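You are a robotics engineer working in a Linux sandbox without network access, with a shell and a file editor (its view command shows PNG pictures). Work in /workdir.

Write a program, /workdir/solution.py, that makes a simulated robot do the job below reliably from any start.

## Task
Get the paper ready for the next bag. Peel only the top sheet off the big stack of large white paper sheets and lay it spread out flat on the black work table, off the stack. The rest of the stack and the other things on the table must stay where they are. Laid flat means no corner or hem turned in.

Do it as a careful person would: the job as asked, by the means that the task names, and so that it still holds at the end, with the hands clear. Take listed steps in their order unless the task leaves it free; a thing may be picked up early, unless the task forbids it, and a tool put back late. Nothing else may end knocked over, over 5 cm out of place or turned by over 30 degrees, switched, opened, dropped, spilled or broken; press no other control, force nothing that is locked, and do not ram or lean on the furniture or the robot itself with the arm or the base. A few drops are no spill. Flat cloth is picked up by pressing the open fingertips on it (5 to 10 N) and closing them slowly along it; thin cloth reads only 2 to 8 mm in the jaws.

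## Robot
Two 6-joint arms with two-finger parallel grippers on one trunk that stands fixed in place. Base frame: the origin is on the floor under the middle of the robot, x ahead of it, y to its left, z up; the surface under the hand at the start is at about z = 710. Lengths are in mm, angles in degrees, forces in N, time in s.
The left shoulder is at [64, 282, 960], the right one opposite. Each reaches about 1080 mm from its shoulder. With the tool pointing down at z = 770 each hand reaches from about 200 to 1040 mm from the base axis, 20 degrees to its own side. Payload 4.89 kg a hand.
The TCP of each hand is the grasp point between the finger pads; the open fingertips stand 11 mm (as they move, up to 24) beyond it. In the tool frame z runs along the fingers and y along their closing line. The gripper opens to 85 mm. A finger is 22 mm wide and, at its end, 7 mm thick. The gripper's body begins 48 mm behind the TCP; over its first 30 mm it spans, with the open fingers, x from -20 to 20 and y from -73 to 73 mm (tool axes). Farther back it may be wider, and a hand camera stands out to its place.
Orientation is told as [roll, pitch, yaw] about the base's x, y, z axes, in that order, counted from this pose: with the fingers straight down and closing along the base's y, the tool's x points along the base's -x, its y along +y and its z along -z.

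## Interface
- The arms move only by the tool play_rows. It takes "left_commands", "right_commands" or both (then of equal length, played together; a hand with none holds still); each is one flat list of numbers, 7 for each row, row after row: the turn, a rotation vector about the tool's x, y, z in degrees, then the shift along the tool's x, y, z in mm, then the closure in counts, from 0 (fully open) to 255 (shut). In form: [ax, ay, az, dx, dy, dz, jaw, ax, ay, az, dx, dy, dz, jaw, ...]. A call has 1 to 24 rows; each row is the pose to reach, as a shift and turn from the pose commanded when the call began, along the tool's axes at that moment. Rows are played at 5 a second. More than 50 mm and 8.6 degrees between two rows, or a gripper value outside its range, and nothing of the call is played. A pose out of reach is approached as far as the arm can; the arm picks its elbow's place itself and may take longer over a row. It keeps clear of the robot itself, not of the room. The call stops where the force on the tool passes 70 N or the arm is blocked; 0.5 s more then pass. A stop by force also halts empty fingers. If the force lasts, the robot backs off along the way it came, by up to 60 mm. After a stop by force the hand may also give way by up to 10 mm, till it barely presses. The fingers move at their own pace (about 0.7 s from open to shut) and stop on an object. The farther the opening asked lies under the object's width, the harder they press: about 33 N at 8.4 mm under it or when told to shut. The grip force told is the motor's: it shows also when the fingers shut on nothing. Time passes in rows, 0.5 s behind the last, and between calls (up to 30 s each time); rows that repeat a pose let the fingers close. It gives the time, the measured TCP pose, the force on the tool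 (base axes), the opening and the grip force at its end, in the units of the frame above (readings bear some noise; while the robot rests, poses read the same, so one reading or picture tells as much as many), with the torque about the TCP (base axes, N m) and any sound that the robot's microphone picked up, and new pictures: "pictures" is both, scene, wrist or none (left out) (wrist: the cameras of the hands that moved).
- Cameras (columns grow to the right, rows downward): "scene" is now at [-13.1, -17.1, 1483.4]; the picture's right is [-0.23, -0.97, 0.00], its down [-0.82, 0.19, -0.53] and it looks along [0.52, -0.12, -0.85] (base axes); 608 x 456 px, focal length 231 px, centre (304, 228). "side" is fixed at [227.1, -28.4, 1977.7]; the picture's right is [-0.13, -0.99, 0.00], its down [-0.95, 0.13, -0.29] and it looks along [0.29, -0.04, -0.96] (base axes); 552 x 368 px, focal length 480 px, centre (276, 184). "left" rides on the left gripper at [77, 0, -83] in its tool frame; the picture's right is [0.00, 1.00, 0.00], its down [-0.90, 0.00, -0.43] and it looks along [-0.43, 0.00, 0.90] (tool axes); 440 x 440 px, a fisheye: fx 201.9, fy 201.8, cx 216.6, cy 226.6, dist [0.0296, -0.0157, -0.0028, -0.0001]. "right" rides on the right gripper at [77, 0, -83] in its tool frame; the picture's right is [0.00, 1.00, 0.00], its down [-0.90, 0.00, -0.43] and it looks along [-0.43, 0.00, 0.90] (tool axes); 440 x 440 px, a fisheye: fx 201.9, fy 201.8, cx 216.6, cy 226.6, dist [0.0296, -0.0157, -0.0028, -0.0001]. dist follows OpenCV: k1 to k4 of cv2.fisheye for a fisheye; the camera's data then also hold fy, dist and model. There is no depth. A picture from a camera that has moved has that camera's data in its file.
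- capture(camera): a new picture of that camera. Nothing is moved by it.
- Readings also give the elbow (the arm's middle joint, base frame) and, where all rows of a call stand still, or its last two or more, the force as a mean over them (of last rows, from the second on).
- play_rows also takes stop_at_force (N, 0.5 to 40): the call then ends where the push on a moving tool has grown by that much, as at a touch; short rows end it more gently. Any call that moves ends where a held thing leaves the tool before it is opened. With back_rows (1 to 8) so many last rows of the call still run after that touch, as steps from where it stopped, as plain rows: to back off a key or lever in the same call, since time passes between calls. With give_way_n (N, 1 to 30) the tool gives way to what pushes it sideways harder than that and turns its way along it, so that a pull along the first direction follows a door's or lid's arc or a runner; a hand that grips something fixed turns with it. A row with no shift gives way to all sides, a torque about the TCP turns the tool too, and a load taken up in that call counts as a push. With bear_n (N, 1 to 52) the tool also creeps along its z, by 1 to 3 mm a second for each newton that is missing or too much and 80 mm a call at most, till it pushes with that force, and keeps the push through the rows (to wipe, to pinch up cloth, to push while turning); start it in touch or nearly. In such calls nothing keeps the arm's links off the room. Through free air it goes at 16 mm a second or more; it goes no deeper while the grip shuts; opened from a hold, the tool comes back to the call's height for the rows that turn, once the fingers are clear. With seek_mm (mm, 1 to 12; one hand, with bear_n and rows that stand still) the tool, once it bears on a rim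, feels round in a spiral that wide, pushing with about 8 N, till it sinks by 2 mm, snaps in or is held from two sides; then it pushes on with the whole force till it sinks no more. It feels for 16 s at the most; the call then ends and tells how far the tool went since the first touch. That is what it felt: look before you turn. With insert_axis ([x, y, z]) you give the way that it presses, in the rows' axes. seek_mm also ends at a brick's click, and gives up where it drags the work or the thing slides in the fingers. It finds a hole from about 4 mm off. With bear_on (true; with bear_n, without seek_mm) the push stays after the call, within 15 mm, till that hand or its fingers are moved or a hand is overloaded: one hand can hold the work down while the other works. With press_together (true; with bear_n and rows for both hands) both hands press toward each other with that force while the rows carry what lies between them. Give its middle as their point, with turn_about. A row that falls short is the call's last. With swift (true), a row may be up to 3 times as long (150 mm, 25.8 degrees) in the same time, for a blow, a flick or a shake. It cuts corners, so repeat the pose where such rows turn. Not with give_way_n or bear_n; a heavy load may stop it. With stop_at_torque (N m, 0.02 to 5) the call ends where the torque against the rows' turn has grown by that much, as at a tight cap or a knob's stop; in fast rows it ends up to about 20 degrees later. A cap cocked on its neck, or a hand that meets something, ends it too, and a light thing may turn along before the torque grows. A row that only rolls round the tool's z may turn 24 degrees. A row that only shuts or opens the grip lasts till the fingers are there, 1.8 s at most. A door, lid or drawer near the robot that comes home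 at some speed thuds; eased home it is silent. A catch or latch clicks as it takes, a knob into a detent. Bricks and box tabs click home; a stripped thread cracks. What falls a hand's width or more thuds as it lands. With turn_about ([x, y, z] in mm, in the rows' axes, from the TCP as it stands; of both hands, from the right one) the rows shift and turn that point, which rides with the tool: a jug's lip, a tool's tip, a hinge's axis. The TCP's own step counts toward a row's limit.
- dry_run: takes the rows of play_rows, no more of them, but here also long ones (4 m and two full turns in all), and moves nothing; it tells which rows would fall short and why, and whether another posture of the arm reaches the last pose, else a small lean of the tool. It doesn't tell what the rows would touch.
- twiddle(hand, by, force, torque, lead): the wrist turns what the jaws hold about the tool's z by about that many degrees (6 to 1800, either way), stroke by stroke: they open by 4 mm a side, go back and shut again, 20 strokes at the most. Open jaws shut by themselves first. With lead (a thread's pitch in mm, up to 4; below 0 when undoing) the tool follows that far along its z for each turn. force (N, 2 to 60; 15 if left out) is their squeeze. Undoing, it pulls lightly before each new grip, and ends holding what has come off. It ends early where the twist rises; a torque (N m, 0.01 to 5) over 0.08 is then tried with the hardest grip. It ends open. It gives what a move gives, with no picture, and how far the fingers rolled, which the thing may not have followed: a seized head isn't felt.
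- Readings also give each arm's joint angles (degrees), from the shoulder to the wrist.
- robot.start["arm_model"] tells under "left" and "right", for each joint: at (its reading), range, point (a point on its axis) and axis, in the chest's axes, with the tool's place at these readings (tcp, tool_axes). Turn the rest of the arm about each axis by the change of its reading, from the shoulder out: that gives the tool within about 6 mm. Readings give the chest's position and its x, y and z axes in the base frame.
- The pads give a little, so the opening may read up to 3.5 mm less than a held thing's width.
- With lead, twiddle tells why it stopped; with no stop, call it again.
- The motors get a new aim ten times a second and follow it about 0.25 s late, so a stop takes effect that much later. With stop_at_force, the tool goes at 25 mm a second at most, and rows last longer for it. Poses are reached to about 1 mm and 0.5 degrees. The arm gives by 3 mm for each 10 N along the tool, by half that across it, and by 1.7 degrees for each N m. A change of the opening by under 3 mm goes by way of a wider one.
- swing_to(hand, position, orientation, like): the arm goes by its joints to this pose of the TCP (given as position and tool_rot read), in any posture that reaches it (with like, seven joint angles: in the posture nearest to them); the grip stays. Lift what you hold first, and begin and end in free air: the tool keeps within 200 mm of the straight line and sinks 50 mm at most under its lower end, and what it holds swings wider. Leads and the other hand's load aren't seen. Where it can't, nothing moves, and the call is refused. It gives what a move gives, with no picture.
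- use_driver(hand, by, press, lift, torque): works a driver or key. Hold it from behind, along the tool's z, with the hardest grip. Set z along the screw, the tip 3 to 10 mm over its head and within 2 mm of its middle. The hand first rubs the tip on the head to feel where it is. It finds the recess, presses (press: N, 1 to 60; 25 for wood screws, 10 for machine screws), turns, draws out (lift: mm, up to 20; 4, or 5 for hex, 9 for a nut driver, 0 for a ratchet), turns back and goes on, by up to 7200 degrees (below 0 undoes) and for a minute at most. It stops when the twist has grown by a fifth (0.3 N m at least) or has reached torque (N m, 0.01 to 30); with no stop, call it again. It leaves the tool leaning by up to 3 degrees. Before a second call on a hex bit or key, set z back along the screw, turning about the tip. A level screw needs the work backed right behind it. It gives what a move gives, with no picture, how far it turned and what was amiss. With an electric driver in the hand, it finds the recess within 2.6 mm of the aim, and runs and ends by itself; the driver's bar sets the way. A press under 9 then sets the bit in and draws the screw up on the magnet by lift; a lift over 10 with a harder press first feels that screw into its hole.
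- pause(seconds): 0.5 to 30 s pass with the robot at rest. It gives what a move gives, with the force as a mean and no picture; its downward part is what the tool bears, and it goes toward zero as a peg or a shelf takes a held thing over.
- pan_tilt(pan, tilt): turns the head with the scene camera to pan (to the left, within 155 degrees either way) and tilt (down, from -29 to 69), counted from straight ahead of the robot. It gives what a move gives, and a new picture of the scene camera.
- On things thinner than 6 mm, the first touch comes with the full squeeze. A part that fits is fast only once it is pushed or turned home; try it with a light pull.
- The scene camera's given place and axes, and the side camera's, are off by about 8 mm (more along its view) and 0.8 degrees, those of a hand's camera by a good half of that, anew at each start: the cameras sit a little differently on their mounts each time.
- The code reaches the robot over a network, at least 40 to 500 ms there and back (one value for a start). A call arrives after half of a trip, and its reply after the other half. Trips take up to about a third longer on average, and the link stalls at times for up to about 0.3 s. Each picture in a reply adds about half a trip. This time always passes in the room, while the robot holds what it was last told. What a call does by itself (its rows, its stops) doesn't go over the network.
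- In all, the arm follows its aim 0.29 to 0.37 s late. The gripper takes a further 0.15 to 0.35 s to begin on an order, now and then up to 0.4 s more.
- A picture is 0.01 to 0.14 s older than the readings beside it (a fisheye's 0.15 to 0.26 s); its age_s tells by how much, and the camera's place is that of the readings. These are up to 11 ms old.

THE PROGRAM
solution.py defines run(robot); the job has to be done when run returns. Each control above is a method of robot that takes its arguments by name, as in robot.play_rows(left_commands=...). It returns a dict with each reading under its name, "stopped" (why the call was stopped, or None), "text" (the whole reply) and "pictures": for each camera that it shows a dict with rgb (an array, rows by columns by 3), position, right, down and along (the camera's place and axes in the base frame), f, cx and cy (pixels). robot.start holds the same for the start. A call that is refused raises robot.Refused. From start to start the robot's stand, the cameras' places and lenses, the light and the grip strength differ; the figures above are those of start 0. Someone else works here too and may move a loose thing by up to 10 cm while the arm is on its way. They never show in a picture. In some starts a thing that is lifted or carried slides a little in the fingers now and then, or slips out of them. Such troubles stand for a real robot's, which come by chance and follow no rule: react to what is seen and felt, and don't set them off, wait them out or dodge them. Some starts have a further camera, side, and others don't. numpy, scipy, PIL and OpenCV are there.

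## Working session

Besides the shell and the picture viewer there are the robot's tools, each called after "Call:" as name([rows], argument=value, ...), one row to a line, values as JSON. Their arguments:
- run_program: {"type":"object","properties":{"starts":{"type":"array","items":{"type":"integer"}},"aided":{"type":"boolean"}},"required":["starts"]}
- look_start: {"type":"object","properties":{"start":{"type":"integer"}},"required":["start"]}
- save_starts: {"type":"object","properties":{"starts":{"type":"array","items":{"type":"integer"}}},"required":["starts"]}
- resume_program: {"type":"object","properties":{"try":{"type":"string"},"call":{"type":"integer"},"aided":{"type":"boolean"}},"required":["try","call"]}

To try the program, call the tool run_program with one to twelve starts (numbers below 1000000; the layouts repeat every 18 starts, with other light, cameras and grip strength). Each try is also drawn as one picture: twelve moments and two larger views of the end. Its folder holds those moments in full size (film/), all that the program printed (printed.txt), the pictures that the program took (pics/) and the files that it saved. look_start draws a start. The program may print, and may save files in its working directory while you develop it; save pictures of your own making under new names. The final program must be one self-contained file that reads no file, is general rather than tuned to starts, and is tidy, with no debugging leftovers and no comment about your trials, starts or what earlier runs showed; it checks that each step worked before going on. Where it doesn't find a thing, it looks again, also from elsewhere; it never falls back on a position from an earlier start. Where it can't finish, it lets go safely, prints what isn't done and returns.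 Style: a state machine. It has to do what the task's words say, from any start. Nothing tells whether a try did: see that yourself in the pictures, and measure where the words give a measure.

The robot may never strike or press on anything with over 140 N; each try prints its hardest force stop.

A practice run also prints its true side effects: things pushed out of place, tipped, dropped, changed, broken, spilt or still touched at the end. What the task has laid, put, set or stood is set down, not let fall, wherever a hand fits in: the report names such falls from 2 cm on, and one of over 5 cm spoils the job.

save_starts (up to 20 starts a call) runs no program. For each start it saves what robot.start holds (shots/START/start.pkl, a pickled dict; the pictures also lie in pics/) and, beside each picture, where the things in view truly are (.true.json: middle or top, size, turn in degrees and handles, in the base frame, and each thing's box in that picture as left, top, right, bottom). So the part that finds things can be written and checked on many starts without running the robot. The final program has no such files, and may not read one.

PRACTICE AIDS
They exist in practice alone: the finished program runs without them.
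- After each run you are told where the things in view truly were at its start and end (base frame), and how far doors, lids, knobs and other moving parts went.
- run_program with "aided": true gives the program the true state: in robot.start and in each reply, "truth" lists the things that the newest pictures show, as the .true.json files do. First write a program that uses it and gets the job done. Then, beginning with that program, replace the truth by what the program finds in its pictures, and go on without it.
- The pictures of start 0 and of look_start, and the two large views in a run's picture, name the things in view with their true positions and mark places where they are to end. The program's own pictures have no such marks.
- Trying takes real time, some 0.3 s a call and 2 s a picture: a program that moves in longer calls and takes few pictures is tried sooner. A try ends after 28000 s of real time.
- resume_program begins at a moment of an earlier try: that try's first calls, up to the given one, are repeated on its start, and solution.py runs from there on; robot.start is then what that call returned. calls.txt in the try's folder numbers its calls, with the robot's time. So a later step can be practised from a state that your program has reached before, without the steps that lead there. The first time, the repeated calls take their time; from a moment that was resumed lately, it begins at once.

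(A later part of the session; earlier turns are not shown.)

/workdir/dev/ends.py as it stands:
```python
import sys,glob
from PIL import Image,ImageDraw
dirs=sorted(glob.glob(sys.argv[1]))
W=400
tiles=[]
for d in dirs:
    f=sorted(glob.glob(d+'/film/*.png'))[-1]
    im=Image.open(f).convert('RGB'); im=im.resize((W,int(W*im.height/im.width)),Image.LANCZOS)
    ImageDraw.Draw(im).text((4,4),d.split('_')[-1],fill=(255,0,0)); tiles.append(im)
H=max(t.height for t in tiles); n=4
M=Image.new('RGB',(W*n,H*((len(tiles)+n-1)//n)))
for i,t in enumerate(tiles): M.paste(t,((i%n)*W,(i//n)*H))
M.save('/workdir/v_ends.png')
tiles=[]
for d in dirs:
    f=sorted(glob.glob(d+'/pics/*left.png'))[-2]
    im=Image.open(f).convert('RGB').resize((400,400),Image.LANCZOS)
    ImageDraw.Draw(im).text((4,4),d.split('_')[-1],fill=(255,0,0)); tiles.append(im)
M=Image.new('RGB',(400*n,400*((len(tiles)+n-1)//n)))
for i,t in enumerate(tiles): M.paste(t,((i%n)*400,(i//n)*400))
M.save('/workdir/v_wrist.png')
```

Call:
run_program(starts=[300,301,302,4519,8888,31415,65432,140007,333331,612345,808080,950001])

```text
start 300: the program ran to its end; ended at 105 s after 42 calls; force stops 0; side effects: none; picture: runs/016_start300/film.png
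truly, at the start (base frame, mm): paper sheet middle [898.0, 158.0, 747.0]; black work table top [659.0, -200.0, 710.0], turned -90.0 degrees; unfinished paper bag middle [648.0, -335.0, 712.0]; clear plastic wrap middle [792.0, 161.0, 707.0]; yellow card former middle [648.0, -207.0, 711.0], turned 0.0 degrees; wad of paper middle [891.0, 163.0, 737.0], turned -84.0 degrees; wad of paper middle [897.0, 157.0, 743.0], turned -85.0 degrees; wad of paper middle [894.0, 157.0, 730.0], turned -85.0 degrees; wad of paper middle [889.0, 162.0, 723.0], turned -84.0 degrees; wrapped wad of paper middle [891.0, 144.0, 714.0], turned -85.0 degrees; bamboo paste brush middle [568.0, -635.0, 715.0], turned 88.0 degrees
truly, at the end (base frame, mm): paper sheet middle [463.0, 129.0, 710.0]; black work table top [659.0, -200.0, 710.0], turned -90.0 degrees; unfinished paper bag middle [648.0, -335.0, 712.0]; yellow card former middle [648.0, -207.0, 711.0], turned 0.0 degrees; bamboo paste brush middle [568.0, -635.0, 715.0], turned 88.0 degrees
Done: the top sheet lies flat on the table, off the stack.

start 301: the program ran to its end; ended at 103 s after 42 calls; force stops 0; side effects: none; picture: runs/016_start301/film.png
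truly, at the start (base frame, mm): paper sheet middle [848.0, 208.0, 747.0]; black work table top [609.0, -150.0, 710.0], turned -90.0 degrees; unfinished paper bag middle [598.0, -285.0, 712.0]; clear plastic wrap middle [742.0, 211.0, 707.0]; yellow card former middle [598.0, -158.0, 711.0], turned 0.0 degrees; wad of paper middle [841.0, 213.0, 737.0], turned -84.0 degrees; wad of paper middle [847.0, 207.0, 743.0], turned -85.0 degrees; wad of paper middle [844.0, 207.0, 730.0], turned -85.0 degrees; wad of paper middle [839.0, 212.0, 723.0], turned -84.0 degrees; wrapped wad of paper middle [842.0, 194.0, 714.0], turned -85.0 degrees; paper bag middle [772.0, -548.0, 790.0]; bamboo paste brush middle [518.0, -585.0, 715.0], turned 88.0 degrees; clear paste tub middle [884.0, -238.0, 745.0], turned -88.0 degrees; paper bag middle [817.0, -555.0, 769.0], turned 81.0 degrees; paper bag middle [828.0, -557.0, 786.0], turned 83.0 degrees; paper bag middle [808.0, -578.0, 793.0]
truly, at the end (base frame, mm): paper sheet middle [410.0, 178.0, 710.0]; black work table top [609.0, -150.0, 710.0], turned -90.0 degrees; unfinished paper bag middle [598.0, -285.0, 712.0]; yellow card former middle [598.0, -158.0, 711.0], turned 0.0 degrees; paper bag middle [772.0, -548.0, 790.0]; bamboo paste brush middle [518.0, -585.0, 715.0], turned 88.0 degrees; clear paste tub middle [884.0, -238.0, 745.0], turned -88.0 degrees; paper bag middle [817.0, -555.0, 769.0], turned 81.0 degrees; paper bag middle [828.0, -557.0, 786.0], turned 83.0 degrees; paper bag middle [808.0, -578.0, 793.0]; paper bag middle [829.0, -562.0, 774.0], turned 83.0 degrees; paper bag middle [814.0, -577.0, 746.0], turned 86.0 degrees; paper bag middle [812.0, -580.0, 741.0], turned 85.0 degrees; paper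 bag middle [810.0, -579.0, 735.0], turned 84.0 degrees; paper bag middle [808.0, -582.0, 730.0], turned 84.0 degrees; paper bag middle [810.0, -594.0, 724.0], turned 87.0 degrees
Done: the top sheet lies flat on the table, off the stack.

start 302: the program ran to its end; ended at 94 s after 42 calls; force stops 0; side effects: none; picture: runs/016_start302/film.png
truly, at the start (base frame, mm): paper sheet middle [848.0, 208.0, 747.0]; black work table top [609.0, -150.0, 710.0], turned -90.0 degrees; yellow card former middle [598.0, -158.0, 711.0], turned 0.0 degrees; unfinished paper bag middle [598.0, -285.0, 712.0]; clear plastic wrap middle [742.0, 211.0, 707.0]; wad of paper middle [841.0, 213.0, 737.0], turned -84.0 degrees; wad of paper middle [847.0, 207.0, 743.0], turned -85.0 degrees; wad of paper middle [844.0, 207.0, 730.0], turned -85.0 degrees; wad of paper middle [839.0, 212.0, 723.0], turned -84.0 degrees; wrapped wad of paper middle [842.0, 194.0, 714.0], turned -85.0 degrees; clear paste tub middle [884.0, -238.0, 745.0], turned -88.0 degrees; paper bag middle [772.0, -548.0, 790.0]
truly, at the end (base frame, mm): paper sheet middle [414.0, 179.0, 710.0]; black work table top [609.0, -150.0, 710.0], turned -90.0 degrees; yellow card former middle [598.0, -158.0, 711.0], turned 0.0 degrees; unfinished paper bag middle [598.0, -285.0, 712.0]; clear paste tub middle [884.0, -238.0, 745.0], turned -88.0 degrees; paper bag middle [772.0, -548.0, 790.0]
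Done: the top sheet lies flat on the table, off the stack.

start 4519: the program ran to its end; ended at 97 s after 42 calls; force stops 0; side effects: none; picture: runs/016_start4519/film.png
truly, at the start (base frame, mm): paper sheet middle [898.0, 158.0, 747.0]; black work table top [659.0, -200.0, 710.0], turned -90.0 degrees; unfinished paper bag middle [648.0, -335.0, 712.0]; clear plastic wrap middle [792.0, 161.0, 707.0]; yellow card former middle [648.0, -208.0, 711.0], turned 0.0 degrees; wad of paper middle [897.0, 157.0, 743.0], turned -85.0 degrees; wad of paper middle [891.0, 163.0, 737.0], turned -84.0 degrees; wad of paper middle [894.0, 157.0, 730.0], turned -85.0 degrees; wad of paper middle [889.0, 162.0, 723.0], turned -84.0 degrees; wrapped wad of paper middle [892.0, 144.0, 714.0], turned -85.0 degrees; clear paste tub middle [934.0, -288.0, 745.0], turned -88.0 degrees; paper bag middle [822.0, -598.0, 790.0]
truly, at the end (base frame, mm): paper sheet middle [462.0, 131.0, 710.0]; black work table top [659.0, -200.0, 710.0], turned -90.0 degrees; unfinished paper bag middle [648.0, -335.0, 712.0]; yellow card former middle [648.0, -208.0, 711.0], turned 0.0 degrees; clear paste tub middle [934.0, -288.0, 745.0], turned -88.0 degrees; paper bag middle [822.0, -598.0, 790.0]
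Done: the top sheet lies flat on the table, off the stack.

start 8888: the program ran to its end; ended at 113 s after 42 calls; force stops 0; side effects: none; picture: runs/016_start8888/film.png
truly, at the start (base frame, mm): paper sheet middle [848.0, 208.0, 747.0]; black work table top [609.0, -150.0, 710.0], turned -90.0 degrees; unfinished paper bag middle [598.0, -285.0, 712.0]; yellow card former middle [598.0, -158.0, 711.0], turned 0.0 degrees; clear plastic wrap middle [742.0, 211.0, 707.0]; wad of paper middle [847.0, 207.0, 743.0], turned -85.0 degrees; wad of paper middle [841.0, 213.0, 737.0], turned -84.0 degrees; wad of paper middle [844.0, 207.0, 730.0], turned -85.0 degrees; wad of paper middle [839.0, 212.0, 723.0], turned -84.0 degrees; clear paste tub middle [884.0, -238.0, 745.0], turned -88.0 degrees; wrapped wad of paper middle [842.0, 194.0, 714.0], turned -85.0 degrees; paper bag middle [772.0, -548.0, 790.0]; paper bag middle [828.0, -557.0, 786.0], turned 83.0 degrees; paper bag middle [817.0, -555.0, 769.0], turned 81.0 degrees; paper bag middle [825.0, -563.0, 780.0], turned 84.0 degrees; paper bag middle [808.0, -578.0, 793.0]
truly, at the end (base frame, mm): paper sheet middle [414.0, 179.0, 710.0]; black work table top [609.0, -150.0, 710.0], turned -90.0 degrees; unfinished paper bag middle [598.0, -285.0, 712.0]; yellow card former middle [598.0, -158.0, 711.0], turned 0.0 degrees; clear paste tub middle [884.0, -238.0, 745.0], turned -88.0 degrees; paper bag middle [772.0, -548.0, 790.0]; paper bag middle [828.0, -557.0, 786.0], turned 83.0 degrees; paper bag middle [817.0, -555.0, 769.0], turned 81.0 degrees; paper bag middle [808.0, -578.0, 793.0]; paper bag middle [829.0, -562.0, 774.0], turned 83.0 degrees; bamboo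 paste brush middle [518.0, -585.0, 715.0], turned 88.0 degrees
Done: the top sheet lies flat on the table, off the stack.

start 31415: the program ran to its end; ended at 108 s after 42 calls; force stops 0; side effects: none; picture: runs/016_start31415/film.png
truly, at the start (base frame, mm): paper sheet middle [848.0, 208.0, 747.0]; black work table top [609.0, -150.0, 710.0], turned -90.0 degrees; unfinished paper bag middle [598.0, -285.0, 712.0]; yellow card former middle [598.0, -157.0, 711.0], turned 0.0 degrees; clear plastic wrap middle [742.0, 211.0, 707.0]; wad of paper middle [841.0, 213.0, 737.0], turned -84.0 degrees; wad of paper middle [847.0, 207.0, 743.0], turned -85.0 degrees; wad of paper middle [844.0, 207.0, 730.0], turned -85.0 degrees; wad of paper middle [839.0, 212.0, 723.0], turned -84.0 degrees; wrapped wad of paper middle [841.0, 194.0, 714.0], turned -85.0 degrees; paper bag middle [772.0, -548.0, 790.0]; bamboo paste brush middle [518.0, -585.0, 715.0], turned 88.0 degrees; clear paste tub middle [884.0, -238.0, 745.0], turned -88.0 degrees; paper bag middle [817.0, -555.0, 769.0], turned 81.0 degrees; paper bag middle [828.0, -557.0, 786.0], turned 83.0 degrees; paper bag middle [808.0, -578.0, 793.0]
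truly, at the end (base frame, mm): paper sheet middle [416.0, 179.0, 710.0]; black work table top [609.0, -150.0, 710.0], turned -90.0 degrees; unfinished paper bag middle [598.0, -285.0, 712.0]; yellow card former middle [598.0, -157.0, 711.0], turned 0.0 degrees; paper bag middle [772.0, -548.0, 790.0]; bamboo paste brush middle [518.0, -585.0, 715.0], turned 88.0 degrees; clear paste tub middle [884.0, -238.0, 745.0], turned -88.0 degrees; paper bag middle [817.0, -555.0, 769.0], turned 81.0 degrees; paper bag middle [828.0, -557.0, 786.0], turned 83.0 degrees; paper bag middle [808.0, -578.0, 793.0]; paper bag middle [829.0, -562.0, 774.0], turned 83.0 degrees
Done: the top sheet lies flat on the table, off the stack.

start 65432: the program ran to its end; ended at 105 s after 42 calls; force stops 0; side effects: none; picture: runs/016_start65432/film.png
truly, at the start (base frame, mm): paper sheet middle [848.0, 208.0, 747.0]; black work table top [609.0, -150.0, 710.0], turned -90.0 degrees; unfinished paper bag middle [598.0, -285.0, 712.0]; yellow card former middle [598.0, -158.0, 711.0], turned 0.0 degrees; clear plastic wrap middle [742.0, 211.0, 707.0]; wad of paper middle [841.0, 213.0, 737.0], turned -84.0 degrees; wad of paper middle [847.0, 207.0, 743.0], turned -85.0 degrees; wad of paper middle [844.0, 207.0, 730.0], turned -85.0 degrees; wad of paper middle [839.0, 212.0, 723.0], turned -84.0 degrees; wrapped wad of paper middle [842.0, 194.0, 714.0], turned -85.0 degrees; clear paste tub middle [884.0, -238.0, 745.0], turned -88.0 degrees; paper bag middle [772.0, -548.0, 790.0]
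truly, at the end (base frame, mm): paper sheet middle [414.0, 180.0, 710.0]; black work table top [609.0, -150.0, 710.0], turned -90.0 degrees; unfinished paper bag middle [598.0, -285.0, 712.0]; yellow card former middle [598.0, -158.0, 711.0], turned 0.0 degrees; clear paste tub middle [884.0, -238.0, 745.0], turned -88.0 degrees; paper bag middle [772.0, -548.0, 790.0]
Done: the top sheet lies flat on the table, off the stack.

start 140007: the program ran to its end; ended at 104 s after 42 calls; force stops 0; side effects: none; picture: runs/016_start140007/film.png
truly, at the start (base frame, mm): paper sheet middle [848.0, 258.0, 747.0]; black work table top [609.0, -100.0, 710.0], turned -90.0 degrees; unfinished paper bag middle [598.0, -235.0, 712.0]; yellow card former middle [598.0, -108.0, 711.0], turned 0.0 degrees; paper bag middle [772.0, -498.0, 790.0]; clear paste tub middle [884.0, -188.0, 745.0], turned -88.0 degrees; paper bag middle [828.0, -507.0, 786.0], turned 83.0 degrees; paper bag middle [817.0, -505.0, 769.0], turned 81.0 degrees; paper bag middle [825.0, -513.0, 780.0], turned 84.0 degrees; paper bag middle [808.0, -528.0, 793.0]; paper bag middle [829.0, -512.0, 774.0], turned 83.0 degrees; paper bag middle [815.0, -515.0, 763.0], turned 83.0 degrees; paper bag middle [820.0, -517.0, 758.0], turned 82.0 degrees; clear plastic wrap middle [742.0, 261.0, 707.0]; paper bag middle [814.0, -527.0, 746.0], turned 86.0 degrees; paper bag middle [821.0, -529.0, 752.0], turned 86.0 degrees
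truly, at the end (base frame, mm): paper sheet middle [418.0, 229.0, 710.0]; black work table top [609.0, -100.0, 710.0], turned -90.0 degrees; unfinished paper bag middle [598.0, -235.0, 712.0]; yellow card former middle [598.0, -108.0, 711.0], turned 0.0 degrees; paper bag middle [772.0, -498.0, 790.0]; clear paste tub middle [884.0, -188.0, 745.0], turned -88.0 degrees; paper bag middle [828.0, -507.0, 786.0], turned 83.0 degrees; paper bag middle [817.0, -505.0, 769.0], turned 81.0 degrees; paper bag middle [808.0, -528.0, 793.0]; paper bag middle [829.0, -512.0, 774.0], turned 83.0 degrees; paper bag middle [814.0, -527.0, 746.0], turned 86.0 degrees; paper bag middle [812.0, -530.0, 741.0], turned 85.0 degrees; paper bag middle [810.0, -529.0, 735.0], turned 84.0 degrees; paper bag middle [808.0, -532.0, 730.0], turned 84.0 degrees; bamboo paste brush middle [518.0, -535.0, 715.0], turned 88.0 degrees; paper bag middle [803.0, -547.0, 718.0], turned 86.0 degrees
Done: the top sheet lies flat on the table, off the stack.

start 333331: the program ran to its end; ended at 99 s after 42 calls; force stops 0; side effects: none; picture: runs/016_start333331/film.png
truly, at the start (base frame, mm): paper sheet middle [898.0, 158.0, 747.0]; black work table top [659.0, -200.0, 710.0], turned -90.0 degrees; clear plastic wrap middle [792.0, 161.0, 707.0]; wad of paper middle [897.0, 157.0, 743.0], turned -85.0 degrees; wad of paper middle [891.0, 163.0, 737.0], turned -84.0 degrees; wad of paper middle [894.0, 157.0, 730.0], turned -85.0 degrees; wad of paper middle [889.0, 162.0, 723.0], turned -84.0 degrees; wrapped wad of paper middle [892.0, 144.0, 714.0], turned -85.0 degrees; unfinished paper bag middle [648.0, -335.0, 712.0]; yellow card former middle [648.0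, -208.0, 711.0], turned 0.0 degrees; clear paste tub middle [934.0, -288.0, 745.0], turned -88.0 degrees; paper bag middle [822.0, -598.0, 790.0]; paper bag middle [878.0, -607.0, 786.0], turned 83.0 degrees
truly, at the end (base frame, mm): paper sheet middle [464.0, 129.0, 710.0]; black work table top [659.0, -200.0, 710.0], turned -90.0 degrees; unfinished paper bag middle [648.0, -335.0, 712.0]; yellow card former middle [648.0, -208.0, 711.0], turned 0.0 degrees; clear paste tub middle [934.0, -288.0, 745.0], turned -88.0 degrees; paper bag middle [822.0, -598.0, 790.0]; paper bag middle [878.0, -607.0, 786.0], turned 83.0 degrees
Done: the top sheet lies flat on the table, off the stack.

start 612345: the program ran to its end; ended at 104 s after 42 calls; force stops 0; side effects: none; picture: runs/016_start612345/film.png
truly, at the start (base frame, mm): paper sheet middle [848.0, 258.0, 747.0]; black work table top [609.0, -100.0, 710.0], turned -90.0 degrees; unfinished paper bag middle [598.0, -235.0, 712.0]; yellow card former middle [598.0, -108.0, 711.0], turned 0.0 degrees; clear plastic wrap middle [742.0, 261.0, 707.0]; clear paste tub middle [884.0, -188.0, 745.0], turned -88.0 degrees; wad of paper middle [841.0, 263.0, 737.0], turned -84.0 degrees; paper bag middle [772.0, -498.0, 790.0]; wad of paper middle [847.0, 257.0, 743.0], turned -85.0 degrees; wad of paper middle [844.0, 257.0, 730.0], turned -85.0 degrees; wad of paper middle [839.0, 262.0, 723.0], turned -84.0 degrees; wrapped wad of paper middle [842.0, 244.0, 714.0], turned -85.0 degrees; paper bag middle [828.0, -507.0, 786.0], turned 83.0 degrees; paper bag middle [817.0, -505.0, 769.0], turned 81.0 degrees; paper bag middle [825.0, -513.0, 780.0], turned 84.0 degrees;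 paper bag middle [808.0, -528.0, 793.0]
truly, at the end (base frame, mm): paper sheet middle [414.0, 229.0, 710.0]; black work table top [609.0, -100.0, 710.0], turned -90.0 degrees; unfinished paper bag middle [598.0, -235.0, 712.0]; yellow card former middle [598.0, -108.0, 711.0], turned 0.0 degrees; clear paste tub middle [884.0, -188.0, 745.0], turned -88.0 degrees; paper bag middle [772.0, -498.0, 790.0]; paper bag middle [828.0, -507.0, 786.0], turned 83.0 degrees; paper bag middle [817.0, -505.0, 769.0], turned 81.0 degrees; paper bag middle [808.0, -528.0, 793.0]; paper bag middle [829.0, -512.0, 774.0], turned 83.0 degrees; paper bag middle [814.0, -527.0, 746.0], turned 86.0 degrees; paper bag middle [812.0, -530.0, 741.0], turned 85.0 degrees; paper bag middle [810.0, -529.0, 735.0], turned 84.0 degrees; paper bag middle [808.0, -532.0, 730.0], turned 84.0 degrees
Done: the top sheet lies flat on the table, off the stack.

start 808080: the program ran to its end; ended at 99 s after 42 calls; force stops 0; side effects: none; picture: runs/016_start808080/film.png
truly, at the start (base frame, mm): paper sheet middle [848.0, 258.0, 747.0]; black work table top [609.0, -100.0, 710.0], turned -90.0 degrees; wad of paper middle [847.0, 257.0, 743.0], turned -85.0 degrees; wad of paper middle [841.0, 263.0, 737.0], turned -84.0 degrees; clear plastic wrap middle [742.0, 261.0, 707.0]; wad of paper middle [844.0, 257.0, 730.0], turned -85.0 degrees; wad of paper middle [839.0, 262.0, 723.0], turned -84.0 degrees; unfinished paper bag middle [598.0, -235.0, 712.0]; wrapped wad of paper middle [842.0, 244.0, 714.0], turned -85.0 degrees; yellow card former middle [598.0, -108.0, 711.0], turned 0.0 degrees
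truly, at the end (base frame, mm): paper sheet middle [416.0, 229.0, 710.0]; black work table top [609.0, -100.0, 710.0], turned -90.0 degrees; unfinished paper bag middle [598.0, -235.0, 712.0]; yellow card former middle [598.0, -108.0, 711.0], turned 0.0 degrees
Done: the top sheet lies flat on the table, off the stack.

start 950001: the program ran to its end; ended at 94 s after 42 calls; force stops 0; side effects: none; picture: runs/016_start950001/film.png
truly, at the start (base frame, mm): paper sheet middle [848.0, 208.0, 747.0]; black work table top [609.0, -150.0, 710.0], turned -90.0 degrees; unfinished paper bag middle [598.0, -285.0, 712.0]; yellow card former middle [598.0, -158.0, 711.0], turned 0.0 degrees; clear plastic wrap middle [742.0, 211.0, 707.0]; clear paste tub middle [884.0, -238.0, 745.0], turned -88.0 degrees; wad of paper middle [841.0, 213.0, 737.0], turned -84.0 degrees; wad of paper middle [847.0, 207.0, 743.0], turned -85.0 degrees; wad of paper middle [844.0, 207.0, 730.0], turned -85.0 degrees; wad of paper middle [839.0, 212.0, 723.0], turned -84.0 degrees; wrapped wad of paper middle [842.0, 194.0, 714.0], turned -85.0 degrees; paper bag middle [772.0, -548.0, 790.0]
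truly, at the end (base frame, mm): paper sheet middle [410.0, 181.0, 710.0]; black work table top [609.0, -150.0, 710.0], turned -90.0 degrees; unfinished paper bag middle [598.0, -285.0, 712.0]; yellow card former middle [598.0, -158.0, 711.0], turned 0.0 degrees; clear paste tub middle [884.0, -238.0, 745.0], turned -88.0 degrees; paper bag middle [772.0, -548.0, 790.0]
Done: the top sheet lies flat on the table, off the stack.
```

```bash
cd /workdir && python3 dev/ends.py 'runs/016_start*' && cmp solution.py runs/016_start300/solution.py && echo "solution.py is the version that was run"
```

```text
solution.py is the version that was run
```

View /workdir/v_wrist.png

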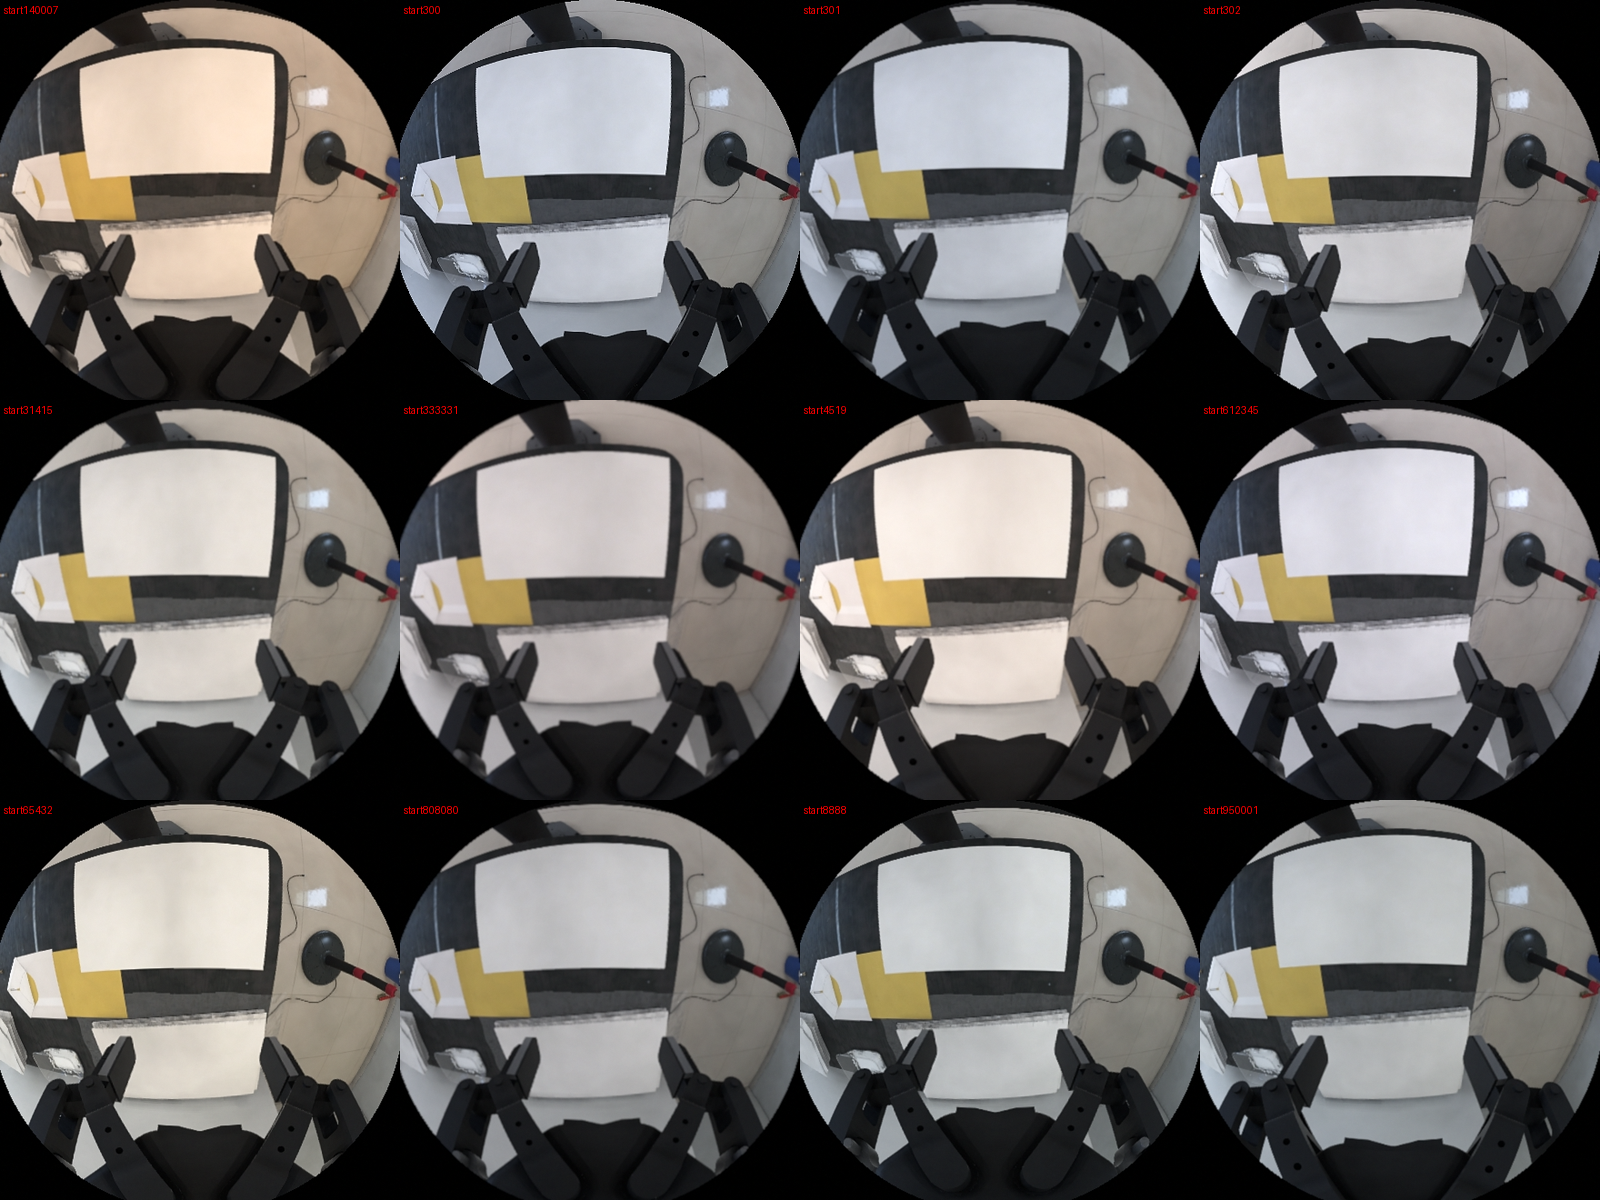

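View /workdir/v_ends.png

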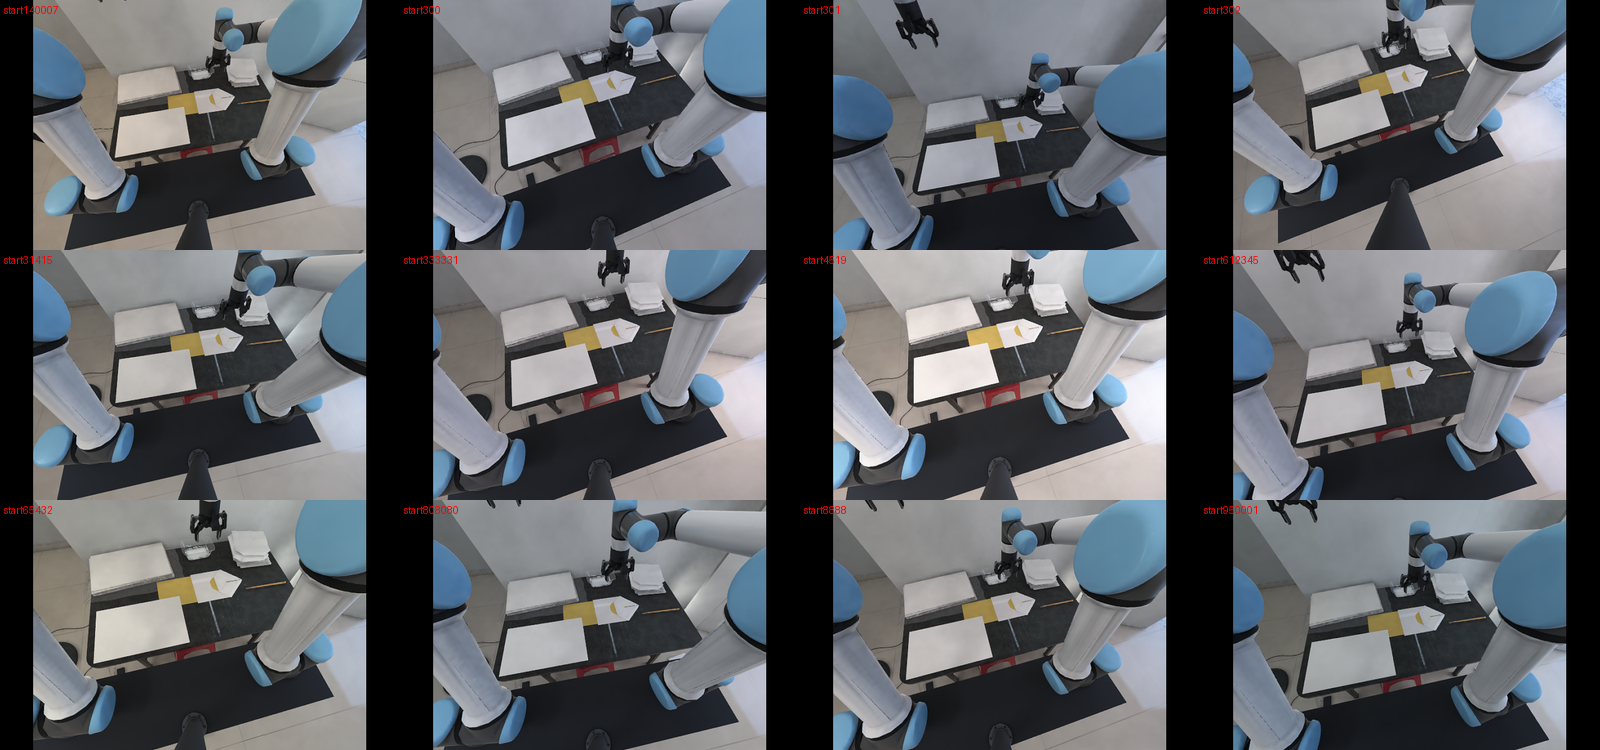

